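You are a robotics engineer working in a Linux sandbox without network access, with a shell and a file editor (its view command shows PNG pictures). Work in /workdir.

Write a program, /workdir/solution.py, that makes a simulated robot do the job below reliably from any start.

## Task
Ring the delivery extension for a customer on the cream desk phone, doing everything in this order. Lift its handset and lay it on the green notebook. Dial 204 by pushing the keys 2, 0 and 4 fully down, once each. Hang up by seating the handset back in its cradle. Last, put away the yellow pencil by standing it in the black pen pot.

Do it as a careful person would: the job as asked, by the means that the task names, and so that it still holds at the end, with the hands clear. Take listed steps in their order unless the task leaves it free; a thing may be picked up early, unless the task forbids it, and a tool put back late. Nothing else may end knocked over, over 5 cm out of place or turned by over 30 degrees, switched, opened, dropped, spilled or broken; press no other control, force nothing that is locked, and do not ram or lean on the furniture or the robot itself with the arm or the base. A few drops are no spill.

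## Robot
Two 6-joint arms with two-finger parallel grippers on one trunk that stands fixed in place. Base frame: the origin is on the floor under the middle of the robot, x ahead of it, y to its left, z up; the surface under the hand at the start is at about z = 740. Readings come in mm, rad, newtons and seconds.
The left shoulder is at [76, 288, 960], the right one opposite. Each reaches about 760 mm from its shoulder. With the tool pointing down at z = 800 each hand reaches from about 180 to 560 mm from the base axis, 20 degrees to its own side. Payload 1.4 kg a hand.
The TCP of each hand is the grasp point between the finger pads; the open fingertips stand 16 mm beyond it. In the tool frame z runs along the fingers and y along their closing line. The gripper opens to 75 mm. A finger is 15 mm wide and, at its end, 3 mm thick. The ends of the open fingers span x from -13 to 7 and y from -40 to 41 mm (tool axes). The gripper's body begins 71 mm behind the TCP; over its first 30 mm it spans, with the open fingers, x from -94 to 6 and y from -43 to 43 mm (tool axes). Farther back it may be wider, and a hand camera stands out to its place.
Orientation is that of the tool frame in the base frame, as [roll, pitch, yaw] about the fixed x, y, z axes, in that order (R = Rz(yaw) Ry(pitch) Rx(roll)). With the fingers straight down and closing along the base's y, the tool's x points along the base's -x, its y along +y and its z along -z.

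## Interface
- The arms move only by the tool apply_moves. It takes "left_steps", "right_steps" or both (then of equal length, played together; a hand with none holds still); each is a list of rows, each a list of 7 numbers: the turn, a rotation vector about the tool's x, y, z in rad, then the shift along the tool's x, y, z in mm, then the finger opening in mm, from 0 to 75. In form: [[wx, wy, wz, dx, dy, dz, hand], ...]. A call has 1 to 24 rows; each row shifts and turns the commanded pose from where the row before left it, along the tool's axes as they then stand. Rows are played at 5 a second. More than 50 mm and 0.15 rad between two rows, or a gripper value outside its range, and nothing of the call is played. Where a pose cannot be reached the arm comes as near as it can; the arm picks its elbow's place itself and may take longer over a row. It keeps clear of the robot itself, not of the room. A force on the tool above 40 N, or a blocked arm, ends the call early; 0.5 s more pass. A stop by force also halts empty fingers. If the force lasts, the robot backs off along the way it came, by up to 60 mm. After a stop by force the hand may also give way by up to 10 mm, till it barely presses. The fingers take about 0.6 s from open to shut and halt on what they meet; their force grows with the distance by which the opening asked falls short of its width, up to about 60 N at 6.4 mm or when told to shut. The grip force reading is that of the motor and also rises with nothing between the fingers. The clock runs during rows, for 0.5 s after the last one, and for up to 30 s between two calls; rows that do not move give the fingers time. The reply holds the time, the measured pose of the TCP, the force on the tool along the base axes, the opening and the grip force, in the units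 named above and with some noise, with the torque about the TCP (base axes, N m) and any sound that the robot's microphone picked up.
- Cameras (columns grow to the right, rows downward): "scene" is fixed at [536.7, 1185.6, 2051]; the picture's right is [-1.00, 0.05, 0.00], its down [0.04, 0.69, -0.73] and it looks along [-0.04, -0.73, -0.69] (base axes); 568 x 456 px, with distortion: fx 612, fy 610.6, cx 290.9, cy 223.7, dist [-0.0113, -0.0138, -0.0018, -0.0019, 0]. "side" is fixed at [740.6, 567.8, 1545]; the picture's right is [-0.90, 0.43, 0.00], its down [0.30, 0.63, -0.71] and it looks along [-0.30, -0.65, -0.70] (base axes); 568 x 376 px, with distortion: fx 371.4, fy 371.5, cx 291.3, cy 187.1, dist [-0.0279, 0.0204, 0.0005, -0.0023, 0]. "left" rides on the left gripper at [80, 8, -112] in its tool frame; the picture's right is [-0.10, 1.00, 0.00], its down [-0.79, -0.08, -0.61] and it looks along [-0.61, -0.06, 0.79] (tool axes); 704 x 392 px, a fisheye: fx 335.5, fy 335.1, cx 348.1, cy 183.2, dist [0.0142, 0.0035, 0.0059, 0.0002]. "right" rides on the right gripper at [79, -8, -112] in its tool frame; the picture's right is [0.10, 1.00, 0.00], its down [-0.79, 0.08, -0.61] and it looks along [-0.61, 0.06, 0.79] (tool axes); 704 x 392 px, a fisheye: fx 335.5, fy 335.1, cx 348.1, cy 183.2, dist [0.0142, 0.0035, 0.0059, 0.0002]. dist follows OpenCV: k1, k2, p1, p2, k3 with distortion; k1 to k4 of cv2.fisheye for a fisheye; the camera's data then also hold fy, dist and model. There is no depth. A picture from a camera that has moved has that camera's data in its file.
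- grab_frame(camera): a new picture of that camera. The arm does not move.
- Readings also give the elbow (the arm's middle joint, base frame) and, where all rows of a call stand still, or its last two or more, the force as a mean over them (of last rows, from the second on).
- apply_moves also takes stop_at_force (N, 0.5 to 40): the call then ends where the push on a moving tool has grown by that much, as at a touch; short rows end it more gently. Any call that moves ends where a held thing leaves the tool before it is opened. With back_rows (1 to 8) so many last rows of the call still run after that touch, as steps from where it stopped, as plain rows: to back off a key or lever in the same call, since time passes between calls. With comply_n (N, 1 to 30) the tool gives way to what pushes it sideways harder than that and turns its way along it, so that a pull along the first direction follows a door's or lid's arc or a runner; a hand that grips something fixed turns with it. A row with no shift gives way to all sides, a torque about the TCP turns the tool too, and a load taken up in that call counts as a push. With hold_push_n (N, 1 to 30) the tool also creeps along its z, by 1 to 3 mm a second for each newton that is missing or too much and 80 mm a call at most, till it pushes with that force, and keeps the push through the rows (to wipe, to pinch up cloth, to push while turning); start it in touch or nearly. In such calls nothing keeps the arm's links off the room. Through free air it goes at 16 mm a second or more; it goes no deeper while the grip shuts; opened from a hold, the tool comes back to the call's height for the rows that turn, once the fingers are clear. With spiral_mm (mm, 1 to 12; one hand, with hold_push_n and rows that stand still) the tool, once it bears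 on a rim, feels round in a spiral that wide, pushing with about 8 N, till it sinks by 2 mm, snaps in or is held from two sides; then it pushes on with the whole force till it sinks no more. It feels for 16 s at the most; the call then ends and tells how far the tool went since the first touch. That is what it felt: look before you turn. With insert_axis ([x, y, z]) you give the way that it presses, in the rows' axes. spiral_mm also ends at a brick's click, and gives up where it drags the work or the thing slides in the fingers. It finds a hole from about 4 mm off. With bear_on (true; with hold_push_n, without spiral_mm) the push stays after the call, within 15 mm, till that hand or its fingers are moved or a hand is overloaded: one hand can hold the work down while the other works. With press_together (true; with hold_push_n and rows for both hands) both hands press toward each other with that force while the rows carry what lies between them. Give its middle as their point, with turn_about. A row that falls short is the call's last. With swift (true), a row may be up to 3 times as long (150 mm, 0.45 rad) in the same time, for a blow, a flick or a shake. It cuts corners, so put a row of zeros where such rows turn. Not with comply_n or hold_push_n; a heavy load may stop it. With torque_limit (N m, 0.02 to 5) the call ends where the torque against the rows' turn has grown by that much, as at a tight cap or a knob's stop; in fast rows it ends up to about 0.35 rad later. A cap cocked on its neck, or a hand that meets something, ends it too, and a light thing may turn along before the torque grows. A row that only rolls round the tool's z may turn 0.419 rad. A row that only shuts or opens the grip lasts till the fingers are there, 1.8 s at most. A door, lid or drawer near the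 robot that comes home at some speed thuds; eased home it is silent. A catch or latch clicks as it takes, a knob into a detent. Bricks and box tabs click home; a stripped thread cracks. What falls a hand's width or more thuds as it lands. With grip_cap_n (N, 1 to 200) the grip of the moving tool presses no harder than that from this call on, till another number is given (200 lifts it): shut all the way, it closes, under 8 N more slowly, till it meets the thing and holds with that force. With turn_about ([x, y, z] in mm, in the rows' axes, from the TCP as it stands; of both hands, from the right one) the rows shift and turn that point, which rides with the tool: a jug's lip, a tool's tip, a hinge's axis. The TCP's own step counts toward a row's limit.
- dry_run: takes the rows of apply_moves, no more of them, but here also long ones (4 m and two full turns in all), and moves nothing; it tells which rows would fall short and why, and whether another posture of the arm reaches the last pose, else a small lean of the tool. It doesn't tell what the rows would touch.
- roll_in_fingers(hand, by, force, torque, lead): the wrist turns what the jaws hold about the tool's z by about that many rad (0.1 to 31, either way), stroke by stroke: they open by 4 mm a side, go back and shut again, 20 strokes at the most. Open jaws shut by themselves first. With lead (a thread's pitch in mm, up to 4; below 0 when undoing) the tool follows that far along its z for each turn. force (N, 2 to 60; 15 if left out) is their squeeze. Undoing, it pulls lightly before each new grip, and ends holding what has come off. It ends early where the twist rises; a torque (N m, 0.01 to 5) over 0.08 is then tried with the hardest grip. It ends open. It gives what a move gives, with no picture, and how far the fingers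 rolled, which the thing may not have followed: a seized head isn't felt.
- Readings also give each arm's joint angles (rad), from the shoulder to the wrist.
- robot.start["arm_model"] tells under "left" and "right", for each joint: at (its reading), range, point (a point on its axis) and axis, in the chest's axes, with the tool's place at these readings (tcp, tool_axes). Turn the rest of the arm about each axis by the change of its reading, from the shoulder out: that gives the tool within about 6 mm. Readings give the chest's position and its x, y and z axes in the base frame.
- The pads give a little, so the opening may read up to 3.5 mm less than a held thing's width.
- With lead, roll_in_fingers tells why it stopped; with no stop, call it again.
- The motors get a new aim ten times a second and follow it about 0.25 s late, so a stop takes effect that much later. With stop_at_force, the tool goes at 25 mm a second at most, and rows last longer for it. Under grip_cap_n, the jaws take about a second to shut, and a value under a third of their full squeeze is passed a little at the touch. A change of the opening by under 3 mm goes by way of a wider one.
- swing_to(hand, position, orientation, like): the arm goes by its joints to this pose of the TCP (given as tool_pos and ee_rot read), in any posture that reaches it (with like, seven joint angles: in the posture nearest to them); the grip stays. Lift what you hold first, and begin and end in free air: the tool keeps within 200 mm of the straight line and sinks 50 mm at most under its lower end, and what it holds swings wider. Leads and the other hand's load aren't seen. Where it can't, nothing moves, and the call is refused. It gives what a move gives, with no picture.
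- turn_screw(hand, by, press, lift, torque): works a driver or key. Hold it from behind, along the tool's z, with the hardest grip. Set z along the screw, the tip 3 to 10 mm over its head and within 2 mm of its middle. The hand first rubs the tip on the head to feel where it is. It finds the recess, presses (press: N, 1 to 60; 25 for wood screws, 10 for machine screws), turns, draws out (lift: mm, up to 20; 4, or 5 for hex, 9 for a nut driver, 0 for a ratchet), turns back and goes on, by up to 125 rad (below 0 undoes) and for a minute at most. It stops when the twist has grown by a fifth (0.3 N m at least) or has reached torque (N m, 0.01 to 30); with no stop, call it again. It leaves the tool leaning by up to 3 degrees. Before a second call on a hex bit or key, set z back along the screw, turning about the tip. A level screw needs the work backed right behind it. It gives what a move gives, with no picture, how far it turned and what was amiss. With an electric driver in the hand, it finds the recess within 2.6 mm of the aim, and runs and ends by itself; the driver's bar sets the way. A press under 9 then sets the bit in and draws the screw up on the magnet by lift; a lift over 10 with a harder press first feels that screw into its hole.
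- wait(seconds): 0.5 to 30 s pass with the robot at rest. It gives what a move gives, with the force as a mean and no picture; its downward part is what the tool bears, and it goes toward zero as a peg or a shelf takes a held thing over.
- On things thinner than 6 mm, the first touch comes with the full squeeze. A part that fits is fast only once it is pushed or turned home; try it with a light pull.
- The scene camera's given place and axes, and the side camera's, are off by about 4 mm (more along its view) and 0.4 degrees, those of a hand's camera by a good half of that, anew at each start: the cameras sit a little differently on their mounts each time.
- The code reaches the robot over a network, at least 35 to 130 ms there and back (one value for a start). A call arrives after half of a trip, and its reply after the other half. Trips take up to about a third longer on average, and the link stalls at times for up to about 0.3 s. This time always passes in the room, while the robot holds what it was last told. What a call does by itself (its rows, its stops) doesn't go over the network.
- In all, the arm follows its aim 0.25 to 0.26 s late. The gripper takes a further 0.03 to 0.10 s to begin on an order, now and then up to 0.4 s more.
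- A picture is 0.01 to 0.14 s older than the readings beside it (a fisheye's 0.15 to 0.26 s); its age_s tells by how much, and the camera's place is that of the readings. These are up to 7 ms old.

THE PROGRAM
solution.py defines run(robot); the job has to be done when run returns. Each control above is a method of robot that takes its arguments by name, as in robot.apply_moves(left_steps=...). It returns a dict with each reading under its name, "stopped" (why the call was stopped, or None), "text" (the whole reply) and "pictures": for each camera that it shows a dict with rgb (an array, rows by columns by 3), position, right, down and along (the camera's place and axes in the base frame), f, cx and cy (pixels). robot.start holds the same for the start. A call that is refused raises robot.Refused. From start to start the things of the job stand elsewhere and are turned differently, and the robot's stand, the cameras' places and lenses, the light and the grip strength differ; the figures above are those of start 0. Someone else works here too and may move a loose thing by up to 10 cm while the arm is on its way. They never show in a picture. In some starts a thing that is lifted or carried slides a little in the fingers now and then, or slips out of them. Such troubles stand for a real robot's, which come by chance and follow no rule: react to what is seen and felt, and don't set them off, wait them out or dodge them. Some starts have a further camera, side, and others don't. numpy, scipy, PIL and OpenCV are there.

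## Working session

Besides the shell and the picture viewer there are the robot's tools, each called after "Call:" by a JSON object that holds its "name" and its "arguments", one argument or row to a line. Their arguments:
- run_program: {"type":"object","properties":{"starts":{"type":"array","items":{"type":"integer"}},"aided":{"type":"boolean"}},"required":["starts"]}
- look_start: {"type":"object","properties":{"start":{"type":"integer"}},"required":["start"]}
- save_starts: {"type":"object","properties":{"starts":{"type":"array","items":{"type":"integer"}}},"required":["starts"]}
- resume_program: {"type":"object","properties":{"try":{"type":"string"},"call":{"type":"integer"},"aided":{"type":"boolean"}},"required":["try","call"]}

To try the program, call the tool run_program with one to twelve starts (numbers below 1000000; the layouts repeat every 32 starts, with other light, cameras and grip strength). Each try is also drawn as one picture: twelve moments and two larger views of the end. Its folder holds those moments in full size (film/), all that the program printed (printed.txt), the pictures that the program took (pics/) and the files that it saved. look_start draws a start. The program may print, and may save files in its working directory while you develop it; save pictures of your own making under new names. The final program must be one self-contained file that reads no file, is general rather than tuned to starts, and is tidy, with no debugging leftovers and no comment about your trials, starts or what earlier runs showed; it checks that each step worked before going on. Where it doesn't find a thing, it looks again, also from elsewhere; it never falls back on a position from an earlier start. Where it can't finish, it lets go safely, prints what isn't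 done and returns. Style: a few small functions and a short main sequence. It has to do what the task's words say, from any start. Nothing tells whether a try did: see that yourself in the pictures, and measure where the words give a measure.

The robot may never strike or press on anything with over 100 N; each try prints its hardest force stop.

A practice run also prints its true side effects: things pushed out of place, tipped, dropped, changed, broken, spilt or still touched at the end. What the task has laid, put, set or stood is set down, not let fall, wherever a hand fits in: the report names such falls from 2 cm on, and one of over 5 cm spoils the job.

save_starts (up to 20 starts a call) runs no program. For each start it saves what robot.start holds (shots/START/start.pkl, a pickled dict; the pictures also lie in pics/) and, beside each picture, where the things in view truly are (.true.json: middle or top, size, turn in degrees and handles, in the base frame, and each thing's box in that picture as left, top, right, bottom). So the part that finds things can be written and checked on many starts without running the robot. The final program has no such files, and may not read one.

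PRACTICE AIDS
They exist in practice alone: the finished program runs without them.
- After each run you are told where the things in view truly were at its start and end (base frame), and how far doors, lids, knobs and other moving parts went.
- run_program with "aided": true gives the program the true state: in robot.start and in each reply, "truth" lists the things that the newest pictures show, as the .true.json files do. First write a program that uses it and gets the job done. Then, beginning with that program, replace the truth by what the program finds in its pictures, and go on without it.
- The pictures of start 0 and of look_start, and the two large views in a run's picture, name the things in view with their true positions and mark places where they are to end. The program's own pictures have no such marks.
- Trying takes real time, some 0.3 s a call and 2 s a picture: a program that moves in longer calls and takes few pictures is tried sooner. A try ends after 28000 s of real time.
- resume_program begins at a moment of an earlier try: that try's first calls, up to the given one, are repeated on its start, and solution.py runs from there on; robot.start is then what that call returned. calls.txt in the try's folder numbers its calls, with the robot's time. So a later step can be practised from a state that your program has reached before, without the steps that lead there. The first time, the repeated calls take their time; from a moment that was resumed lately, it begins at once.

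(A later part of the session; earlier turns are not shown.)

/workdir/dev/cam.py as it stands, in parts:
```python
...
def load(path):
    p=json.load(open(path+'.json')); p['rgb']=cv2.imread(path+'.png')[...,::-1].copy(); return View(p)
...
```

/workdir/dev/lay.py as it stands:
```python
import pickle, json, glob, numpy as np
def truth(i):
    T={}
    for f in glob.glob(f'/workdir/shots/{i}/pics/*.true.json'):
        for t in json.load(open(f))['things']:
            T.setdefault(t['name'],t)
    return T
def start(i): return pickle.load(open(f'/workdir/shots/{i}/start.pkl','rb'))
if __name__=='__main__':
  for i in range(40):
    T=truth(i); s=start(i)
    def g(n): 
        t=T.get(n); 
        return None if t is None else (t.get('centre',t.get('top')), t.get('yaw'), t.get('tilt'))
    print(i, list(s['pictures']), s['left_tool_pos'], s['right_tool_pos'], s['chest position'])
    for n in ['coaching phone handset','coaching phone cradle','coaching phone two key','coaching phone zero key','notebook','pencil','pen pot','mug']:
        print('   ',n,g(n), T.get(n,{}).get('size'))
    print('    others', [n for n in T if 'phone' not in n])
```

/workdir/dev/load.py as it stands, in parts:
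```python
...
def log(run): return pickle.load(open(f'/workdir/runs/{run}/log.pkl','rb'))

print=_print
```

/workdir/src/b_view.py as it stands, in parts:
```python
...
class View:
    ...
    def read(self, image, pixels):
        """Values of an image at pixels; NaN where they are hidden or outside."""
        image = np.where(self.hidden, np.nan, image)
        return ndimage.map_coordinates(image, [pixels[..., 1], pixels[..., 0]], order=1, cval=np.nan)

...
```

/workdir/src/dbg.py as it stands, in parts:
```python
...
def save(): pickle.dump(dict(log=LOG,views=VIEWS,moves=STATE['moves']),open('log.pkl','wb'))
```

Call:
{"name": "run_program", "arguments": {
  "starts": [1,3,5,8,10,15,17,26],
  "aided": true
}}

```text
start 1: the program ran to its end; ended at 316 s after 296 calls; force stops 0; side effects: none; picture: runs/010_start1/film.png
truly, at the start (base frame, mm): coaching phone handset middle [681.0, 39.0, 856.0], turned -90.0 degrees; notebook middle [388.0, 127.0, 746.0], turned -70.0 degrees; coaching phone two key middle [676.0, -64.0, 823.0], slid to 0.0 (shut 0.0, open 2.0); coaching phone zero key middle [641.0, -64.0, 780.0], slid to 0.0 (shut 0.0, open 2.0); coaching phone four key middle [665.0, -43.0, 809.0], slid to 0.0 (shut 0.0, open 2.0); coaching phone cradle top [696.0, 39.0, 844.0], turned -90.0 degrees; pencil middle [350.0, -141.0, 743.0], turned 180.0 degrees; pen pot middle [423.0, -236.0, 787.0], turned -25.0 degrees; ballpoint middle [421.0, -211.0, 805.0], turned 65.0 degrees; ballpoint middle [402.0, -251.0, 805.0], turned 65.0 degrees; mug middle [590.0, -220.0, 787.0], turned 20.0 degrees; sponge middle [560.0, -360.0, 756.0]; coaching phone speaker key middle [641.0, -119.0, 780.0], slid to 0.0 (shut 0.0, open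 2.0); coaching phone mute key middle [658.0, -119.0, 801.0], slid to 0.0 (shut 0.0, open 2.0); coaching phone hash key middle [641.0, -85.0, 780.0], slid to 0.0 (shut 0.0, open 2.0); coaching phone nine key middle [653.0, -85.0, 795.0], slid to 0.0 (shut 0.0, open 2.0)
truly, at the end (base frame, mm): coaching phone handset middle [681.0, 41.0, 856.0], turned -90.0 degrees; notebook middle [388.0, 127.0, 746.0], turned -70.0 degrees; coaching phone two key middle [676.0, -64.0, 823.0], slid to 0.0 (shut 0.0, open 2.0); coaching phone zero key middle [641.0, -64.0, 780.0], slid to 0.0 (shut 0.0, open 2.0); coaching phone four key middle [665.0, -43.0, 809.0], slid to 0.0 (shut 0.0, open 2.0); coaching phone cradle top [696.0, 39.0, 844.0], turned -90.0 degrees; pencil middle [438.0, -230.0, 808.0], turned 58.0 degrees; pen pot middle [423.0, -236.0, 787.0], turned -25.0 degrees; ballpoint middle [403.0, -251.0, 805.0], turned 65.0 degrees; ballpoint middle [421.0, -211.0, 805.0], turned 65.0 degrees; sponge middle [560.0, -360.0, 756.0]; mug middle [590.0, -220.0, 787.0], turned 20.0 degrees
truly, parts that move: coaching phone two key slides from 0 (shut) to 2 (open) mm: 0 at the start, 0 to 1.5 on the way, 0 at the end; coaching phone zero key slides from 0 (shut) to 2 (open) mm: 0 at the start, 0 to 1.5 on the way, 0 at the end; coaching phone four key slides from 0 (shut) to 2 (open) mm: 0 at the start, 0 to 1.5 on the way, 0 at the end; coaching phone speaker key slides from 0 (shut) to 2 (open) mm: 0 at the start, 0 to 0 on the way, 0 at the end; coaching phone mute key slides from 0 (shut) to 2 (open) mm: 0 at the start, 0 to 0 on the way, 0 at the end; coaching phone hash key slides from 0 (shut) to 2 (open) mm: 0 at the start, 0 to 0 on the way, 0 at the end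; coaching phone nine key slides from 0 (shut) to 2 (open) mm: 0 at the start, 0 to 0 on the way, 0 at the end; coaching phone redial key slides from 0 (shut) to 2 (open) mm: 0 at the start, 0 to 0 on the way, 0 at the end

start 3: the program ran to its end; ended at 345 s after 312 calls; force stops 0; side effects: none; picture: runs/010_start3/film.png
truly, at the start (base frame, mm): coaching phone handset middle [681.0, 139.0, 856.0], turned -90.0 degrees; notebook middle [349.0, 250.0, 746.0], turned -88.0 degrees; coaching phone two key middle [676.0, 36.0, 823.0], slid to 0.0 (shut 0.0, open 2.0); coaching phone zero key middle [641.0, 36.0, 780.0], slid to 0.0 (shut 0.0, open 2.0); coaching phone four key middle [665.0, 57.0, 809.0], slid to 0.0 (shut 0.0, open 2.0); coaching phone cradle top [696.0, 139.0, 844.0], turned -90.0 degrees; pencil middle [350.0, -41.0, 743.0], turned -180.0 degrees; pen pot middle [368.0, -202.0, 787.0], turned -8.0 degrees; ballpoint middle [353.0, -222.0, 805.0], turned 82.0 degrees; ballpoint middle [359.0, -179.0, 805.0], turned 82.0 degrees; sponge middle [560.0, -260.0, 756.0]; ticket card middle [570.0, -430.0, 740.0], turned -87.0 degrees; mug middle [590.0, -120.0, 787.0], turned 20.0 degrees; ink pad middle [714.0, -270.0, 748.0], turned -90.0 degrees; extension card middle [560.0, -590.0, 740.0], turned -94.0 degrees; pencil middle [715.0, -445.0, 743.0], turned 178.0 degrees
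truly, at the end (base frame, mm): coaching phone handset middle [681.0, 135.0, 856.0], turned -90.0 degrees; notebook middle [349.0, 250.0, 746.0], turned -88.0 degrees; coaching phone two key middle [676.0, 36.0, 823.0], slid to 0.0 (shut 0.0, open 2.0); coaching phone zero key middle [641.0, 36.0, 780.0], slid to 0.0 (shut 0.0, open 2.0); coaching phone four key middle [665.0, 57.0, 809.0], slid to 0.0 (shut 0.0, open 2.0); coaching phone cradle top [696.0, 139.0, 844.0], turned -90.0 degrees; pencil middle [381.0, -192.0, 808.0], turned 152.0 degrees; pen pot middle [368.0, -202.0, 787.0], turned -8.0 degrees; ballpoint middle [353.0, -222.0, 805.0], turned 82.0 degrees; ballpoint middle [359.0, -178.0, 805.0], turned 82.0 degrees; sponge middle [560.0, -260.0, 756.0]
truly, parts that move: coaching phone two key slides from 0 (shut) to 2 (open) mm: 0 at the start, 0 to 1.5 on the way, 0 at the end; coaching phone zero key slides from 0 (shut) to 2 (open) mm: 0 at the start, 0 to 1.5 on the way, 0 at the end; coaching phone four key slides from 0 (shut) to 2 (open) mm: 0 at the start, 0 to 1.5 on the way, 0 at the end; coaching phone redial key slides from 0 (shut) to 2 (open) mm: 0 at the start, 0 to 0 on the way, 0 at the end; coaching phone mail key slides from 0 (shut) to 2 (open) mm: 0 at the start, 0 to 0 on the way, 0 at the end; coaching phone seven key slides from 0 (shut) to 2 (open) mm: 0 at the start, 0 to 0 on the way, 0 at the end; coaching phone star key slides from 0 (shut) to 2 (open) mm: 0 at the start, 0 to 0 on the way, 0 at the end; coaching phone one key slides from 0 (shut) to 2 (open) mm: 0 at the start, 0 to 0 on the way, 0 at the end

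start 5: the program ran to its end; ended at 335 s after 303 calls; force stops 0; side effects: none; picture: runs/010_start5/film.png
truly, at the start (base frame, mm): coaching phone handset middle [681.0, 89.0, 856.0], turned -90.0 degrees; notebook middle [390.0, 212.0, 746.0], turned 179.0 degrees; coaching phone two key middle [676.0, -14.0, 823.0], slid to 0.0 (shut 0.0, open 2.0); coaching phone zero key middle [641.0, -14.0, 780.0], slid to 0.0 (shut 0.0, open 2.0); coaching phone four key middle [665.0, 7.0, 809.0], slid to 0.0 (shut 0.0, open 2.0); coaching phone cradle top [696.0, 89.0, 844.0], turned -90.0 degrees; pencil middle [350.0, -91.0, 743.0], turned 180.0 degrees; pen pot middle [421.0, -159.0, 787.0], turned 21.0 degrees; ballpoint middle [401.0, -143.0, 805.0], turned 111.0 degrees; ballpoint middle [418.0, -184.0, 805.0], turned 111.0 degrees; mug middle [590.0, -170.0, 787.0], turned 20.0 degrees
truly, at the end (base frame, mm): coaching phone handset middle [681.0, 88.0, 856.0], turned -90.0 degrees; notebook middle [390.0, 212.0, 746.0], turned 179.0 degrees; coaching phone two key middle [677.0, -14.0, 823.0], slid to 0.0 (shut 0.0, open 2.0); coaching phone zero key middle [641.0, -14.0, 780.0], slid to 0.0 (shut 0.0, open 2.0); coaching phone four key middle [665.0, 7.0, 809.0], slid to 0.0 (shut 0.0, open 2.0); coaching phone cradle top [696.0, 89.0, 844.0], turned -90.0 degrees; pencil middle [440.0, -155.0, 818.0], turned 110.0 degrees; pen pot middle [421.0, -159.0, 787.0], turned 21.0 degrees; ballpoint middle [418.0, -184.0, 805.0], turned 111.0 degrees; ballpoint middle [402.0, -143.0, 805.0], turned 111.0 degrees; sponge middle [560.0, -310.0, 756.0]; mug middle [590.0, -170.0, 787.0], turned 20.0 degrees
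truly, parts that move: coaching phone two key slides from 0 (shut) to 2 (open) mm: 0 at the start, 0 to 1.5 on the way, 0 at the end; coaching phone zero key slides from 0 (shut) to 2 (open) mm: 0 at the start, 0 to 1.5 on the way, 0 at the end; coaching phone four key slides from 0 (shut) to 2 (open) mm: 0 at the start, 0 to 1.5 on the way, 0 at the end; coaching phone redial key slides from 0 (shut) to 2 (open) mm: 0 at the start, 0 to 0 on the way, 0 at the end; coaching phone mail key slides from 0 (shut) to 2 (open) mm: 0 at the start, 0 to 0 on the way, 0 at the end; coaching phone star key slides from 0 (shut) to 2 (open) mm: 0 at the start, 0 to 0 on the way, 0 at the end; coaching phone seven key slides from 0 (shut) to 2 (open) mm: 0 at the start, 0 to 0 on the way, 0 at the end; coaching phone one key slides from 0 (shut) to 2 (open) mm: 0 at the start, 0 to 0 on the way, 0 at the end

start 8: the program ran to its end; ended at 332 s after 284 calls; force stops 0; side effects: none; picture: runs/010_start8/film.png
truly, at the start (base frame, mm): coaching phone handset middle [489.0, 474.0, 856.0], turned -45.0 degrees; notebook middle [388.0, 293.0, 746.0], turned -44.0 degrees; coaching phone two key middle [559.0, 398.0, 823.0], slid to 0.0 (shut 0.0, open 2.0); coaching phone zero key middle [534.0, 372.0, 780.0], slid to 0.0 (shut 0.0, open 2.0); coaching phone four key middle [536.0, 404.0, 809.0], slid to 0.0 (shut 0.0, open 2.0); coaching phone cradle top [500.0, 484.0, 844.0], turned -45.0 degrees; pencil middle [383.0, 112.0, 743.0], turned -135.0 degrees; pen pot middle [511.0, 81.0, 787.0], turned 105.0 degrees; return form middle [350.0, 704.0, 744.0], its own corners [[175.0, 681.0, 744.0], [328.0, 529.0, 745.0], [525.0, 726.0, 744.0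], [372.0, 879.0, 744.0]], 100% lying open; letter tray middle [350.0, 704.0, 772.0], turned -45.0 degrees; ballpoint middle [493.0, 64.0, 805.0], turned -165.0 degrees; ballpoint middle [536.0, 75.0, 805.0], turned -165.0 degrees; coaching phone mail key middle [522.0, 434.0, 823.0], slid to 0.0 (shut 0.0, open 2.0); coaching phone redial key middle [509.0, 422.0, 801.0], slid to 0.0 (shut 0.0, open 2.0)
truly, at the end (base frame, mm): coaching phone handset middle [489.0, 474.0, 856.0], turned -45.0 degrees; notebook middle [388.0, 293.0, 746.0], turned -44.0 degrees; coaching phone two key middle [559.0, 398.0, 823.0], slid to 0.0 (shut 0.0, open 2.0); coaching phone zero key middle [534.0, 373.0, 780.0], slid to 0.0 (shut 0.0, open 2.0); coaching phone four key middle [536.0, 404.0, 809.0], slid to 0.0 (shut 0.0, open 2.0); coaching phone cradle top [500.0, 484.0, 844.0], turned -45.0 degrees; pencil middle [520.0, 96.0, 808.0], turned 125.0 degrees; pen pot middle [511.0, 81.0, 787.0], turned 105.0 degrees; coaching phone mail key middle [522.0, 435.0, 823.0], slid to 0.0 (shut 0.0, open 2.0); coaching phone redial key middle [509.0, 422.0, 801.0], slid to 0.0 (shut 0.0, open 2.0); coaching phone one key middle [544.0, 413.0, 823.0], slid to 0.0 (shut 0.0, open 2.0); coaching phone seven key middle [527.0, 396.0, 795.0], slid to 0.0 (shut 0.0, open 2.0); coaching phone five key middle [551.0, 389.0, 809.0], slid to 0.0 (shut 0.0, open 2.0); coaching phone star key middle [519.0, 387.0, 780.0], slid to 0.0 (shut 0.0, open 2.0); coaching phone eight key middle [542.0, 381.0, 795.0], slid to 0.0 (shut 0.0, open 2.0); coaching phone three key middle [574.0, 383.0, 823.0], slid to 0.0 (shut 0.0, open 2.0)
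truly, parts that move: coaching phone two key slides from 0 (shut) to 2 (open) mm: 0 at the start, 0 to 1.5 on the way, 0 at the end; coaching phone zero key slides from 0 (shut) to 2 (open) mm: 0 at the start, 0 to 1.5 on the way, 0 at the end; coaching phone four key slides from 0 (shut) to 2 (open) mm: 0 at the start, 0 to 1.5 on the way, 0 at the end; coaching phone mail key slides from 0 (shut) to 2 (open) mm: 0 at the start, 0 to 0 on the way, 0 at the end; coaching phone redial key slides from 0 (shut) to 2 (open) mm: 0 at the start, 0 to 0 on the way, 0 at the end; coaching phone one key slides from 0 (shut) to 2 (open) mm: 0 at the start, 0 to 0 on the way, 0 at the end; coaching phone seven key slides from 0 (shut) to 2 (open) mm: 0 at the start, 0 to 0 on the way, 0 at the end; coaching phone five key slides from 0 (shut) to 2 (open) mm: 0 at the start, 0 to 0 on the way, 0 at the end

start 10: the program ran to its end; ended at 351 s after 300 calls; force stops 0; side effects: none; picture: runs/010_start10/film.png
truly, at the start (base frame, mm): coaching phone handset middle [681.0, 89.0, 856.0], turned -90.0 degrees; notebook middle [340.0, 216.0, 746.0], turned 77.0 degrees; coaching phone two key middle [676.0, -14.0, 823.0], slid to 0.0 (shut 0.0, open 2.0); coaching phone zero key middle [641.0, -14.0, 780.0], slid to 0.0 (shut 0.0, open 2.0); coaching phone four key middle [665.0, 7.0, 809.0], slid to 0.0 (shut 0.0, open 2.0); coaching phone cradle top [696.0, 89.0, 844.0], turned -90.0 degrees; pencil middle [350.0, -91.0, 743.0], turned -180.0 degrees; pen pot middle [440.0, -108.0, 787.0], turned 18.0 degrees; ballpoint middle [435.0, -133.0, 805.0], turned 108.0 degrees; sponge middle [560.0, -310.0, 756.0]; ballpoint middle [422.0, -91.0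, 805.0], turned 108.0 degrees; mug middle [590.0, -170.0, 787.0], turned 20.0 degrees; ticket card middle [570.0, -480.0, 740.0], turned -87.0 degrees; ink pad middle [714.0, -320.0, 748.0], turned -90.0 degrees; coaching phone speaker key middle [641.0, -69.0, 780.0], slid to 0.0 (shut 0.0, open 2.0); coaching phone mute key middle [658.0, -69.0, 801.0], slid to 0.0 (shut 0.0, open 2.0)
truly, at the end (base frame, mm): coaching phone handset middle [681.0, 91.0, 856.0], turned -90.0 degrees; notebook middle [340.0, 216.0, 746.0], turned 77.0 degrees; coaching phone two key middle [676.0, -14.0, 823.0], slid to 0.0 (shut 0.0, open 2.0); coaching phone zero key middle [641.0, -14.0, 780.0], slid to 0.0 (shut 0.0, open 2.0); coaching phone four key middle [665.0, 7.0, 809.0], slid to 0.0 (shut 0.0, open 2.0); coaching phone cradle top [696.0, 89.0, 844.0], turned -90.0 degrees; pencil middle [447.0, -93.0, 808.0], turned 69.0 degrees; pen pot middle [440.0, -108.0, 787.0], turned 18.0 degrees; ballpoint middle [435.0, -133.0, 805.0], turned 108.0 degrees; ballpoint middle [422.0, -91.0, 805.0], turned 108.0 degrees; sponge middle [560.0, -310.0, 756.0]; mug middle [590.0, -170.0, 787.0], turned 20.0 degrees
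truly, parts that move: coaching phone two key slides from 0 (shut) to 2 (open) mm: 0 at the start, 0 to 1.5 on the way, 0 at the end; coaching phone zero key slides from 0 (shut) to 2 (open) mm: 0 at the start, 0 to 1.5 on the way, 0 at the end; coaching phone four key slides from 0 (shut) to 2 (open) mm: 0 at the start, 0 to 1.5 on the way, 0 at the end; coaching phone speaker key slides from 0 (shut) to 2 (open) mm: 0 at the start, 0 to 0 on the way, 0 at the end; coaching phone mute key slides from 0 (shut) to 2 (open) mm: 0 at the start, 0 to 0 on the way, 0 at the end; coaching phone redial key slides from 0 (shut) to 2 (open) mm: 0 at the start, 0 to 0 on the way, 0 at the end; coaching phone mail key slides from 0 (shut) to 2 (open) mm: 0 at the start, 0 to 0 on the way, 0 at the end; coaching phone star key slides from 0 (shut) to 2 (open) mm: 0 at the start, 0 to 0 on the way, 0 at the end

start 15: the program ran to its end; ended at 326 s after 285 calls; force stops 0; side effects: none; picture: runs/010_start15/film.png
truly, at the start (base frame, mm): coaching phone handset middle [731.0, -11.0, 856.0], turned -90.0 degrees; notebook middle [398.0, 103.0, 746.0], turned 94.0 degrees; coaching phone two key middle [726.0, -114.0, 823.0], slid to 0.0 (shut 0.0, open 2.0); coaching phone zero key middle [691.0, -114.0, 780.0], slid to 0.0 (shut 0.0, open 2.0); coaching phone four key middle [715.0, -93.0, 809.0], slid to 0.0 (shut 0.0, open 2.0); coaching phone cradle top [746.0, -11.0, 844.0], turned -90.0 degrees; pencil middle [400.0, -191.0, 743.0], turned 180.0 degrees; pen pot middle [475.0, -366.0, 787.0], turned 31.0 degrees; ballpoint middle [453.0, -354.0, 805.0], turned 121.0 degrees; ballpoint middle [476.0, -391.0, 805.0], turned 121.0 degrees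; mug middle [640.0, -270.0, 787.0], turned 20.0 degrees
truly, at the end (base frame, mm): coaching phone handset middle [731.0, -14.0, 856.0], turned -90.0 degrees; notebook middle [398.0, 103.0, 746.0], turned 94.0 degrees; coaching phone two key middle [726.0, -114.0, 823.0], slid to 0.0 (shut 0.0, open 2.0); coaching phone zero key middle [691.0, -114.0, 780.0], slid to 0.0 (shut 0.0, open 2.0); coaching phone four key middle [715.0, -93.0, 809.0], slid to 0.0 (shut 0.0, open 2.0); coaching phone cradle top [746.0, -11.0, 844.0], turned -90.0 degrees; pencil middle [491.0, -370.0, 808.0], turned 49.0 degrees; pen pot middle [475.0, -366.0, 787.0], turned 31.0 degrees; ballpoint middle [453.0, -354.0, 805.0], turned 121.0 degrees; ballpoint middle [476.0, -391.0, 805.0], turned 121.0 degrees
truly, parts that move: coaching phone two key slides from 0 (shut) to 2 (open) mm: 0 at the start, 0 to 1.5 on the way, 0 at the end; coaching phone zero key slides from 0 (shut) to 2 (open) mm: 0 at the start, 0 to 1.5 on the way, 0 at the end; coaching phone four key slides from 0 (shut) to 2 (open) mm: 0 at the start, 0 to 1.5 on the way, 0 at the end; coaching phone redial key slides from 0 (shut) to 2 (open) mm: 0 at the start, 0 to 0 on the way, 0 at the end; coaching phone mail key slides from 0 (shut) to 2 (open) mm: 0 at the start, 0 to 0 on the way, 0 at the end; coaching phone star key slides from 0 (shut) to 2 (open) mm: 0 at the start, 0 to 1.5 on the way, 0 at the end; coaching phone seven key slides from 0 (shut) to 2 (open) mm: 0 at the start, 0 to 0 on the way, 0 at the end; coaching phone one key slides from 0 (shut) to 2 (open) mm: 0 at the start, 0 to 1.5 on the way, 0 at the end

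start 17: the program ran to its end; ended at 345 s after 299 calls; force stops 0; side effects: none; picture: runs/010_start17/film.png
truly, at the start (base frame, mm): coaching phone handset middle [681.0, -11.0, 856.0], turned -90.0 degrees; notebook middle [474.0, -28.0, 746.0], turned -162.0 degrees; coaching phone two key middle [676.0, -114.0, 823.0], slid to 0.0 (shut 0.0, open 2.0); coaching phone zero key middle [641.0, -114.0, 780.0], slid to 0.0 (shut 0.0, open 2.0); coaching phone four key middle [665.0, -93.0, 809.0], slid to 0.0 (shut 0.0, open 2.0); coaching phone cradle top [696.0, -11.0, 844.0], turned -90.0 degrees; pencil middle [350.0, -191.0, 743.0], turned -180.0 degrees; pen pot middle [422.0, -272.0, 787.0], turned -57.0 degrees; ballpoint middle [397.0, -274.0, 805.0], turned 33.0 degrees; ballpoint middle [434.0, -250.0, 805.0], turned 33.0 degrees; mug middle [590.0, -270.0, 787.0], turned 20.0 degrees
truly, at the end (base frame, mm): coaching phone handset middle [681.0, -10.0, 856.0], turned -90.0 degrees; notebook middle [474.0, -28.0, 746.0], turned -162.0 degrees; coaching phone two key middle [677.0, -114.0, 823.0], slid to 0.0 (shut 0.0, open 2.0); coaching phone zero key middle [641.0, -114.0, 780.0], slid to 0.0 (shut 0.0, open 2.0); coaching phone four key middle [665.0, -93.0, 809.0], slid to 0.0 (shut 0.0, open 2.0); coaching phone cradle top [696.0, -11.0, 844.0], turned -90.0 degrees; pencil middle [438.0, -275.0, 808.0], turned 104.0 degrees; pen pot middle [422.0, -272.0, 787.0], turned -57.0 degrees; ballpoint middle [397.0, -275.0, 805.0], turned 32.0 degrees; ballpoint middle [434.0, -250.0, 805.0], turned 33.0 degrees; mug middle [590.0, -270.0, 787.0], turned 20.0 degrees; sponge middle [560.0, -410.0, 756.0]
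truly, parts that move: coaching phone two key slides from 0 (shut) to 2 (open) mm: 0 at the start, 0 to 1.5 on the way, 0 at the end; coaching phone zero key slides from 0 (shut) to 2 (open) mm: 0 at the start, 0 to 1.5 on the way, 0 at the end; coaching phone four key slides from 0 (shut) to 2 (open) mm: 0 at the start, 0 to 1.5 on the way, 0 at the end; coaching phone redial key slides from 0 (shut) to 2 (open) mm: 0 at the start, 0 to 0 on the way, 0 at the end; coaching phone mail key slides from 0 (shut) to 2 (open) mm: 0 at the start, 0 to 0 on the way, 0 at the end; coaching phone star key slides from 0 (shut) to 2 (open) mm: 0 at the start, 0 to 0 on the way, 0 at the end; coaching phone seven key slides from 0 (shut) to 2 (open) mm: 0 at the start, 0 to 0 on the way, 0 at the end; coaching phone one key slides from 0 (shut) to 2 (open) mm: 0 at the start, 0 to 0 on the way, 0 at the end

start 26: the program ran to its end; ended at 386 s after 341 calls; force stops 0; side effects: none; picture: runs/010_start26/film.png
truly, at the start (base frame, mm): coaching phone handset middle [731.0, 39.0, 856.0], turned -90.0 degrees; notebook middle [476.0, 204.0, 746.0], turned -33.0 degrees; coaching phone two key middle [726.0, -64.0, 823.0], slid to 0.0 (shut 0.0, open 2.0); coaching phone zero key middle [691.0, -64.0, 780.0], slid to 0.0 (shut 0.0, open 2.0); coaching phone four key middle [715.0, -43.0, 809.0], slid to 0.0 (shut 0.0, open 2.0); coaching phone cradle top [746.0, 39.0, 844.0], turned -90.0 degrees; pencil middle [400.0, -141.0, 743.0], turned 180.0 degrees; pen pot middle [491.0, -153.0, 787.0], turned -152.0 degrees; ballpoint middle [492.0, -128.0, 805.0], turned -62.0 degrees; ballpoint middle [512.0, -167.0, 805.0], turned -62.0 degrees
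truly, at the end (base frame, mm): coaching phone handset middle [729.0, 38.0, 859.0], turned -102.0 degrees; notebook middle [476.0, 204.0, 746.0], turned -33.0 degrees; coaching phone two key middle [729.0, -64.0, 823.0], slid to 0.0 (shut 0.0, open 2.0); coaching phone zero key middle [694.0, -64.0, 780.0], slid to 0.0 (shut 0.0, open 2.0); coaching phone four key middle [717.0, -43.0, 809.0], slid to 0.0 (shut 0.0, open 2.0); coaching phone cradle top [749.0, 39.0, 844.0], turned -90.0 degrees; pencil middle [501.0, -159.0, 815.0], turned 122.0 degrees; pen pot middle [479.0, -157.0, 787.0], turned -144.0 degrees; ballpoint middle [502.0, -176.0, 803.0], turned -56.0 degrees; ballpoint middle [469.0, -130.0, 803.0], turned -49.0 degrees
truly, parts that move: coaching phone two key slides from 0 (shut) to 2 (open) mm: 0 at the start, 0 to 1.5 on the way, 0 at the end; coaching phone zero key slides from 0 (shut) to 2 (open) mm: 0 at the start, 0 to 0 on the way, 0 at the end; coaching phone four key slides from 0 (shut) to 2 (open) mm: 0 at the start, 0 to 1.5 on the way, 0 at the end; coaching phone redial key slides from 0 (shut) to 2 (open) mm: 0 at the start, 0 to 0 on the way, 0 at the end; coaching phone mail key slides from 0 (shut) to 2 (open) mm: 0 at the start, 0 to 0 on the way, 0 at the end; coaching phone star key slides from 0 (shut) to 2 (open) mm: 0 at the start, 0 to 0 on the way, 0 at the end; coaching phone seven key slides from 0 (shut) to 2 (open) mm: 0 at the start, 0 to 0 on the way, 0 at the end; coaching phone one key slides from 0 (shut) to 2 (open) mm: 0 at the start, 0 to 0 on the way, 0 at the end
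```

```bash
cd /workdir; cat runs/010_start15/debug.txt | grep -v "track False" | sed -n '1,110p' | cut -c1-170
```

```text
[2] ===== lay_handset
[5] search phone 0.39 [ 713.6 -110.6  780.1] -10.0
[8] track True 244 258
[8] left offs [-0.  -0.  -0.  -0.7 -2.   0.7] [-3.2  5.9 -0.4] phone [-12.4 -12.2   0.5] -0.2
[8] chose left [[0.59, 1.39, 0.72, -0.32, 2.17, 0.08]]
[10] overview green notebook 0.95 ([390.0, 107.0], 5) ([398.0, 103.0, 746.0], 94.0, 0)
[13] inspect green notebook 0.94 ([392.0, 105.0], 2) ([398.0, 103.0, 746.0], 94.0, 0)
[19] track True 239 261
[19] left offs [-0.  -0.  -0.  -0.8 -1.9  1.3] [-3.5  6.1 -0.8] phone [-5.2 -4.1  0.2] -0.5
[22] left offs [-0.   0.  -0.  -0.8 -1.9  1.4] [-3.6  6.1 -0.8] phone [-5.6 -3.8  0.2] -0.3
[26] left offs [-0.   0.1 -0.  -0.9 -1.9  1.4] [-3.5  6.2  0. ] phone [-4.7 -2.8  0.9] -0.4
[26] at grasp [-3.1 -0.6 -0.4]
[28] take 41.8
[30] held 41.8 est [728.3 -15.2 861.1] -0 51 handset ([731.0, -12.0, 856.0], -90.0, 50)
[31] lift [ 3.7  1.5 16.3] 41.8
[32] lift [ 7.3  0.5 63.4] 41.8
[34] held 41.8 est [683.1 -13.3 903.2] -2 48 handset ([686.0, -8.0, 897.0], -90.0, 47)
[40] hover green notebook 0.3 ([240.0, 145.0], 78) ([398.0, 103.0, 746.0], 94.0, 0)
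[42] held 41.8 est [393.  103.9 818.3] -9 -0 handset ([391.0, 105.0, 816.0], -98.0, 0)
-0.3 -1.1 -0.4 -0.5 0.7 1.9 3.9 5.8 [51] touch True [ 2.3 -0.3  1.8]
[54] held 41.8 est [394.4 104.  774.8] -9 0 handset ([392.0, 105.0, 773.0], -98.0, 0)
[61] find handset ([392.0, 105.0, 772.0], -98.0, 0)
[62] ===== dial
[65] search phone 0.4 [ 714. -123.  810.] 0.0
[68] right offs [ 0.   0.  -0.   0.   0.8 -0.3] [-0.   2.5  0.9] phone [  2.1 -16.2  -0.7] -2.7
[68] chose right [[0.24, 1.13, 1.05, 0.1, 1.77, 1.77]]
[75] track True 221 233
[75] right offs [ 0.   0.2 -0.   0.6  0.5 -2. ] [2.3 2.9 3. ] phone [1.1 3.4 0.3] -1.2
[79] right offs [ 0.   0.2 -0.   0.6  0.5 -2.1] [2.6 2.8 3.5] phone [-0.4  7.4  0.3] -0.9
[85]  push 0.8 [0.2 0.2 6.3] 6.06
[86]  push -0.56 [-0.1 -4.   3.4] 5.65
[87]  push -0.01 [-0.2 -1.7  2.5] 7.15
[88]  push -1.43 [ 0.1 -1.5 -0.4] 9.11
[89]  push -0.33 [-1.  -1.  -0.8] 11.22
[90]  push 0.04 [-0.6 -1.6 -2. ] 7.06
[91]   ! 106.8 None ['heard: click, click']
[91]  push 0.74 [ 0.2 -1.6 -2.8] 13.24
[92]  push 2.09 [ 0.1 -1.3 -2.9] 9.19
[93]  push 3.2 [-0.1 -1.6 -3.3] 11.2
[94]  push 4.5 [ 0.1 -1.6 -3.5] 11.99
[95]  back [-0.2 -6.8  5.8]
[98] right offs [ 0.   0.3 -0.   0.6  0.5 -2.2] [2.6 2.8 3.7] phone [-0.1  7.1  0.7] -0.8
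[98] key 2 4 0.35
[101] right offs [ 0.   0.2 -0.1  0.7  0.4 -2.3] [2.6 2.8 3.2] phone [-0.4  6.7  0.4] -0.5
[107]  push 0.3 [ 0.8 -1.5  5.8] 5.47
[108]  push 1.09 [-0.2  1.5  5.1] 4.6
[109]  push 1.63 [-0.2  1.1  4.1] 6.94
[110]  push 1.38 [-0.3  0.8  2.4] 9.27
[111]  push 0.98 [0.4 1.4 0.5] 5.66
[112]  push 1.38 [ 0.2  1.  -0.6] 8.02
[113]  push 1.7 [-0.1  1.5 -1.8] 4.5
[114]  push 2.66 [-0.   1.3 -2.3] 6.78
[115]   ! 130.9 None ['heard: click, click']
[115]  push 3.08 [ 0.2  0.8 -3.4] 13.35
[116]  push 4.03 [-0.3  0.8 -4. ] 15.61
[117]  push 5.37 [-0.   1.1 -4.1] 14.56
[118]  push 6.8 [-0.   1.  -4.2] 15.05
[119]  back [ 1.6 -3.4  8.8]
[122] right offs [ 0.   0.2 -0.1  0.7  0.5 -2.4] [2.5 2.9 2.8] phone [-0.7  7.2  0.5] -0.4
[122] key 0 4 0.48
[126] right offs [ 0.   0.2 -0.1  0.7  0.5 -2.4] [2.5 3.  2.6] phone [-0.9  6.8 -0.4] -0.5
[128]  push 0.42 [-0.9 -0.1  5.9] 5.35
[129]  push 0.17 [-1.3 -0.3  4.2] 6.05
[130]  push 0.33 [-1.6 -0.4  2.8] 5.72
[131]  push 0.63 [-1.9  1.9  1.6] 6.31
[132]  push 0.37 [-1.3  0.2 -0.1] -0.93
[133]  push 0.49 [-2.1  0.4 -1.5] 2.78
[134]  push 1.06 [-2.   0.5 -2.4] 6.28
[135]   ! 150.8 None ['heard: click']
[135]  push 1.85 [-2.1  0.7 -3.1] 6.41
[136]  push 2.73 [-2.   0.6 -3.8] 7.52
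[137]  push 4.17 [-2.   0.6 -3.8] 11.4
[138]  push 5.84 [-1.8  0.6 -3.7] 12.56
[139]  back [-0.3 -5.   6.7]
[142] right offs [ 0.   0.2 -0.1  0.7  0.5 -2.4] [2.5 3.  2.8] phone [-0.7  7.4  0.4] -0.5
[142] key 4 4 0.99
[145] ===== hang_up
[149] find handset ([392.0, 105.0, 772.0], -98.0, 0)
[156] take 41.8
[158] held 41.8 est [396.3 102.4 775.7] -9 1 handset ([393.0, 104.0, 772.0], -99.0, 0)
[167] left offs [-0.   0.2  0.  -1.  -1.9  1.4] [-3.7  6.2  0.1] phone [-5.2 -3.   1.6] -0.2
[174] left offs [-0.   0.2  0.  -1.1 -1.9  1.4] [-3.8  6.2  0.4] phone [-5.5 -3.3  1.3] -0.2
[176] held 41.8 est [717.6 -13.6 878.5] -0 50 handset ([723.0, -10.0, 863.0], -90.0, 47)
[178]   ! 200.4 None ['heard: click']
2.5 4.0 5.8 [184] touch True [14.7 -2.8 11.9]
[186] held 41.8 est [726.  -17.1 876.1] 0 51 handset ([731.0, -15.0, 863.0], -90.0, 48)
-1.5 -0.6 1.2 3.1 3.7 5.6 [193] slide True [ 8.9 -3.3 15.8]
[196] held 41.8 est [719.8 -16.  873.9] 1 52 handset ([727.0, -12.0, 860.0], -90.0, 49)
[197]   ! 218.5 None ['heard: click']
[201] left offs [-0.   0.2  0.  -1.1 -1.9  1.4] [-3.8  6.2  0.5] phone [-7.2 -5.7 -0. ] -0.7
[201] display 0.98
[201] seated handset ([731.0, -14.0, 856.0], -90.0, 50)
[206] ===== stow_pencil
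[207] overview pen pot 0.9 ([468.0, -367.0], 30) ([475.0, -366.0, 787.0], 31.0, 0)
[210] inspect pen pot 0.69 ([470.0, -371.0], 30) ([475.0, -366.0, 787.0], 31.0, 0)
[212] overview yellow pencil 0.66 ([393.0, -196.0], 90) ([400.0, -191.0, 743.0], 180.0, 90)
[215] inspect yellow pencil 0.87 ([393.0, -200.0], 90) ([400.0, -191.0, 743.0], 180.0, 90)
[215] chose right [[-0.18, 0.13, 2.66, -0.85, 1.55, 0.04]]
[215] pinch [-0.4  0.  -0.9] yaw -9.81 clear 118.79
[220] near yellow pencil 0.79 ([401.0, -202.0], 90) ([400.0, -191.0, 743.0], 180.0, 90)
[223] near yellow pencil 0.7 ([401.0, -200.0], 90) ([400.0, -191.0, 743.0], 180.0, 90)
0.2 -0.3 0.1 0.7 2.5 4.2 6.2 [231] touch True [0.4 0.2 4.3]
[235] take 6.1
[238] held 6.1 est [ 401.7 -200.   782.5] 90 -0 pencil ([402.0, -191.0, 777.0], -180.0, 90)
[242] over pen pot 0.7 ([476.0, -373.0], 30) ([475.0, -366.0, 787.0], 31.0, 0)
[244] held 6.1 est [ 470.5 -379.8  969.9] 92 1 pencil ([469.0, -371.0, 966.0], -178.0, 90)
[249] held 6.1 est [ 476.5 -373.6  938.9] -49 90 pencil ([475.0, -374.0, 946.0], 81.0, 180)
[255] held 6.1 est [ 476.3 -373.6  938.4] -42 90 pencil ([474.0, -374.0, 946.0], 81.0, 180)
0.0 -2.6 -2.0 -1.3 -0.5 -1.7 -2.2 -1.1 -1.8 -0.6 -1.0 0.9 2.6 4.5 6.1 [273] touch True [ 487.  -374.3  736.6]
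[276] held 6.1 est [ 494.6 -375.7  827. ] -11 78 pencil ([495.0, -377.0, 834.0], 81.0, 168)
```

```bash
cd /workdir && cat runs/010_start26/debug.txt | grep -v "track False" | cut -c1-150 | awk '!/push/ || NR%2==0'
```

```text
[2] ===== lay_handset
[5] search phone 0.5 [721.7 -72.  819.2] 0.0
[8] track True 238 251
[8] left offs [-0.   0.1  0.   1.3 -0.5  0.2] [ 5.5  1.5 -0.7] phone [ -3.3 -13.2   0.3] -1.0
[8] chose left [[0.49, 1.24, 0.89, -0.29, 2.03, 0.12]]
[10] overview green notebook 0.91 ([480.0, 203.0], 58) ([476.0, 204.0, 746.0], -33.0, 0)
[13] inspect green notebook 0.94 ([476.0, 199.0], 55) ([476.0, 204.0, 746.0], -33.0, 0)
[19] track True 238 241
[19] left offs [-0.   0.3 -0.   1.3 -0.7  0.3] [ 5.6  2.  -1.5] phone [ 1.  -3.6  1.2] -0.1
[23] left offs [-0.   0.3 -0.   1.3 -0.6  0.4] [ 5.5  2.  -1.5] phone [ 0.1 -6.1  0.3] -0.2
[26] left offs [-0.   0.4 -0.   1.4 -0.7  0.5] [ 5.9  2.1 -0.8] phone [ 1.4 -4.3  0.3] -0.0
[26] at grasp [-1.1 -1.9  1.1]
[30] take 41.6
[32] held 41.6 est [732.3  35.6 854.8] -0 50 handset ([731.0, 36.0, 856.0], -90.0, 50)
[33] lift [-0.8  2.9 14.9] 41.6
[34] lift [ 2.9 -0.9 63.9] 41.6
[36] held 41.6 est [685.3  33.5 899.6] -2 48 handset ([685.0, 36.0, 900.0], -91.0, 48)
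[42] hover green notebook 0.33 ([476.0, 197.0], 53) ([476.0, 204.0, 746.0], -33.0, 0)
[44] held 41.6 est [477.1 200.3 817.5] 39 0 handset ([478.0, 202.0, 822.0], -50.0, 1)
2.0 0.4 -0.4 0.7 0.6 0.6 1.2 0.6 2.1 4.0 5.8 [56] touch True [-0.1  0.4 -4.2]
[59] held 41.6 est [476.4 199.9 769. ] 39 -0 handset ([478.0, 202.0, 773.0], -51.0, 1)
[66] find handset ([478.0, 202.0, 772.0], -51.0, 0)
[67] ===== dial
[70] search phone 0.42 [687.  -63.  777.8] 0.0
[73] track True 268 276
[73] right offs [ 0.  -0.2 -0.1 -2.9  0.1 -0.1] [-12.4   0.4   0.5] phone [-0.7 14.9  0.1] 2.1
[73] chose right [[0.36, 1.26, 0.95, -0.03, 1.85, 1.74]]
[79] track True 247 255
[79] right offs [-0.  -0.1 -0.1 -2.4  0.1  1.7] [-10.5  -1.    2.4] phone [ 4.1 -2.5 -0.1] 0.5
[83] right offs [-0.  -0.  -0.1 -2.3  0.   1.8] [-10.1  -1.2   3.2] phone [ 4.  -4.3  0.5] 0.5
[87]  push -0.06 [ 1.7 -0.6  3.9] 8.07
[89]  push 0.29 [0.4 0.5 1.3] 7.42
[90]   ! 106.9 None ['heard: click']
[90]  push 0.32 [ 0.3  0.4 -0.2] 8.26
[92]  push 2.5 [ 0.6  0.3 -1. ] 15.5
[94]  back [ 1.3 -6.6  5.3]
[101] right offs [-0.  -0.  -0.1 -2.3  0.   1.9] [-10.   -1.2   3.2] phone [ 3. -2. -0.] 0.7
[101] key 2 4 0.39
[102]   ! 118.9 None ['the right wrist leant on something, up to 7 N']
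[103]   ! 119.9 None ['the right wrist leant on something, up to 4 N']
[104]   ! 120.9 None ['the right wrist leant on something, up to 5 N']
[105]   ! 121.9 None ['the right wrist leant on something, up to 5 N']
[106]   ! 122.9 None ['the right wrist leant on something, up to 6 N']
[107]   ! 124.0 None ['the right wrist leant on something, up to 5 N']
[108] right offs [-0.   0.   0.  -2.6  0.1  1.9] [-10.3  -1.1   4.2] phone [ 1.6 -1.3 -1.3] 1.0
[109]   ! 125.5 None ['the right wrist leant on something, up to 8 N']
[110]   ! 127.2 stopped in row 3 (right hand): the arm was blocked (hand on something outside); the commanded pose is now the measured one ['the right
[111]   ! 128.2 None ['the right wrist leant on something, up to 5 N']
[112]  push 5.65 [-1.8 11.7  9.7] 2.78
[114]  push 6.35 [-1.7 11.5  7.4] 6.37
[116]  push 7.43 [-1.3 13.   5.5] 10.29
[118]  push 6.58 [-2.1 15.3  1.7] 8.67
[120]  push 8.15 [-2.1 15.2  0.2] 4.39
[121]   ! 138.3 None ['heard: click']
[121]  push 8.79 [-2.  15.2 -0.6] 8.42
[123]  push 9.57 [-2.5 16.6 -2.9] 14.16
[125]  back [ 2.3 -2.1  9.1]
[131] right offs [-0.   0.  -0.  -2.5  0.1  1.8] [-10.2  -1.1   4. ] phone [ 3.  -0.5  0.3] 1.2
[131] key 0 4 0.52
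[138] right offs [-0.   0.1  0.  -2.6  0.1  1.8] [-10.3  -1.1   4.3] phone [ 4.6 -2.8  0.9] 1.0
[144]  push 0.64 [0.9 1.7 6.1] -1.23
[146]  push 2.01 [0.2 2.1 4.5] 12.77
[148]  push 1.73 [0.1 3.3 1.2] 4.22
[150]   ! 167.6 None ['heard: click']
[151]  push 4.33 [-0.1  2.6 -0.7] 14.54
[153]  push 6.58 [ 0.3  3.4 -1.4] 13.76
[154]  back [ 1.8 -2.2  7.1]
[160] right offs [-0.   0.   0.  -2.6  0.1  1.8] [-10.3  -1.1   4.3] phone [ 3.6 -3.  -0.1] 0.9
[160] key 4 4 0.48
[163] ===== hang_up
[167] find handset ([478.0, 202.0, 772.0], -51.0, 0)
[176] take 41.6
[178] held 41.6 est [476.1 199.8 769.3] 39 -0 handset ([478.0, 201.0, 772.0], -51.0, 0)
[186] left offs [-0.   0.4  0.   1.3 -0.7  0.5] [ 6.   2.2 -0.7] phone [ 1.9 -4.3  1.3] -0.1
[192] left offs [-0.   0.5  0.   1.3 -0.7  0.5] [ 5.8  2.2 -0.3] phone [ 0.  -5.9  1.5] -0.2
[194] held 41.6 est [727.7  34.2 879.5] -0 50 handset ([728.0, 37.0, 880.0], -90.0, 50)
0.8 2.2 3.8 5.3 [201] touch True [16.6 -2.   9.3]
[203] held 41.6 est [737.8  31.  876.4] -1 50 handset ([737.0, 31.0, 878.0], -91.0, 50)
1.4 -1.4 0.6 2.9 3.5 5.5 [210] slide True [10.6 -1.7 11.5]
[213] held 41.6 est [731.5  31.4 871.1] -1 50 handset ([731.0, 32.0, 872.0], -91.0, 50)
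[214]   ! 236.9 None ['heard: click']
[221] left offs [-0.   0.5  0.   1.2 -0.7  0.5] [ 5.7  2.1 -0.1] phone [ 0.5 -3.7 -0.6] -0.1
[221] display 0.98
[221] seated handset ([729.0, 38.0, 859.0], -102.0, 52)
[226] ===== stow_pencil
[227] overview pen pot 0.93 ([480.0, -160.0], 35) ([479.0, -157.0, 787.0], -144.0, 0)
[230] inspect pen pot 0.67 ([480.0, -154.0], 28) ([479.0, -157.0, 787.0], -144.0, 0)
[232] overview yellow pencil 0.4 ([402.0, -151.0], 90) ([400.0, -141.0, 743.0], 180.0, 90)
[235] inspect yellow pencil 0.91 ([398.0, -137.0], 90) ([400.0, -141.0, 743.0], 180.0, 90)
[235] chose right [[0.33, 0.26, 2.5, -0.76, 1.56, -0.03]]
[235] pinch [-0.4  0.  -0.9] yaw 19.17 clear 18.25
[244] near yellow pencil 0.72 ([398.0, -145.0], 90) ([400.0, -141.0, 743.0], 180.0, 90)
[247] near yellow pencil 0.67 ([400.0, -147.0], 90) ([400.0, -141.0, 743.0], 180.0, 90)
0.4 2.5 3.5 3.8 5.1 [256] touch True [ 2.5 -3.3  6.3]
[260] take 0.0
[260] DROPPED [402.  -87.7 765.8]
[262] overview pen pot 0.92 ([480.0, -160.0], 35) ([479.0, -157.0, 787.0], -144.0, 0)
[265] inspect pen pot 0.7 ([480.0, -156.0], 28) ([479.0, -157.0, 787.0], -144.0, 0)
[267] overview yellow pencil 0.48 ([402.0, -154.0], 88) ([402.0, -141.0, 743.0], 178.0, 90)
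[270] inspect yellow pencil 0.92 ([400.0, -138.0], 88) ([402.0, -141.0, 743.0], 178.0, 90)
[270] chose right [[0.32, 0.26, 2.5, -0.76, 1.56, -0.03]]
[270] pinch [-0.4  0.  -0.9] yaw 18.92 clear 17.22
[279] near yellow pencil 0.74 ([400.0, -144.0], 88) ([402.0, -141.0, 743.0], 178.0, 90)
[283] near yellow pencil 0.68 ([402.0, -140.0], 88) ([402.0, -141.0, 743.0], 178.0, 90)
-0.2 -1.5 0.5 -0.7 0.8 2.8 4.7 [295] touch True [ 1.3 -1.8  2.6]
[299] take 6.2
[302] held 6.2 est [ 403.8 -138.   778.2] 88 1 pencil ([404.0, -140.0, 776.0], 178.0, 90)
[306] over pen pot 0.72 ([478.0, -158.0], 35) ([479.0, -157.0, 787.0], -144.0, 0)
[308] held 6.2 est [ 477.9 -176.1  954.9] 96 9 pencil ([476.0, -178.0, 953.0], -176.0, 99)
[315] held 6.2 est [ 477.3 -158.7  942.1] -62 90 pencil ([475.0, -157.0, 935.0], 110.0, 179)
[321] held 6.0 est [ 477.3 -158.7  942.2] -64 90 pencil ([475.0, -158.0, 936.0], 110.0, 179)
-0.9 -0.1 0.6 -0.9 0.2 2.0 3.9 5.6 [330] touch True [ 485.9 -154.5  750. ]
[333] held 6.0 est [ 495.9 -150.4  840.7] 19 78 pencil ([494.0, -151.0, 835.0], 110.0, 168)
[339] stowed pencil ([501.0, -159.0, 815.0], 122.0, 141)
```

```bash
cd /workdir/dev && cat load.py grid.py; python3 - <<'E'
exec(open('load.py').read())
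from PIL import Image
ims=[]
for run,ns in (('010_start15',[17,122]),('010_start26',[160,259])):
    L=pickle.load(open(f'../runs/{run}/log.pkl','rb'))
    for n in ns:
        v=min(L['views'],key=lambda v:abs(v['n']-n)); print(v['n'],v['side'],v['opening'])
        ims.append(v['picture']['rgb'])
Image.fromarray(np.vstack([np.hstack(ims[:2]),np.hstack(ims[2:])])).save('g.png')
E
```

```text
import pickle,sys
exec(''.join(open(f'/workdir/src/{n}.py').read() for n in ['0_head','a_geom','b_view','c_arm','d_phone','e_things','dbg','f_steps']))
from lay import start, truth
class Rb:
    def __init__(s,i): s.start=start(i) if isinstance(i,int) else i
def log(run): return pickle.load(open(f'/workdir/runs/{run}/log.pkl','rb'))

print=_print
import sys, cv2, numpy as np
def grid(ims,cols,scale=1.0,labels=None):
    h=max(i.shape[0] for i in ims); w=max(i.shape[1] for i in ims)
    rows=(len(ims)+cols-1)//cols
    G=np.zeros((rows*h,cols*w,3),np.uint8)
    for k,i in enumerate(ims):
        if i.ndim==2: i=np.dstack([i]*3)
        i=np.ascontiguousarray(i).copy()
        if labels: cv2.putText(i,str(labels[k]),(4,18),0,0.6,(0,0,255),2)
        G[k//cols*h:k//cols*h+i.shape[0],k%cols*w:k%cols*w+i.shape[1]]=i
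    return cv2.resize(G,None,fx=scale,fy=scale,interpolation=cv2.INTER_AREA if scale<1 else cv2.INTER_CUBIC)
if __name__=='__main__':
    cols=int(sys.argv[1]); sc=float(sys.argv[2]); fs=sys.argv[3:]
    cv2.imwrite('/workdir/dev/g.png',grid([cv2.imread(f) for f in fs],cols,sc,[f.split('/')[-1][:-4] for f in fs]))
19 left 64.1
122 right 0.0
160 right 0.0
259 right 34.0
```

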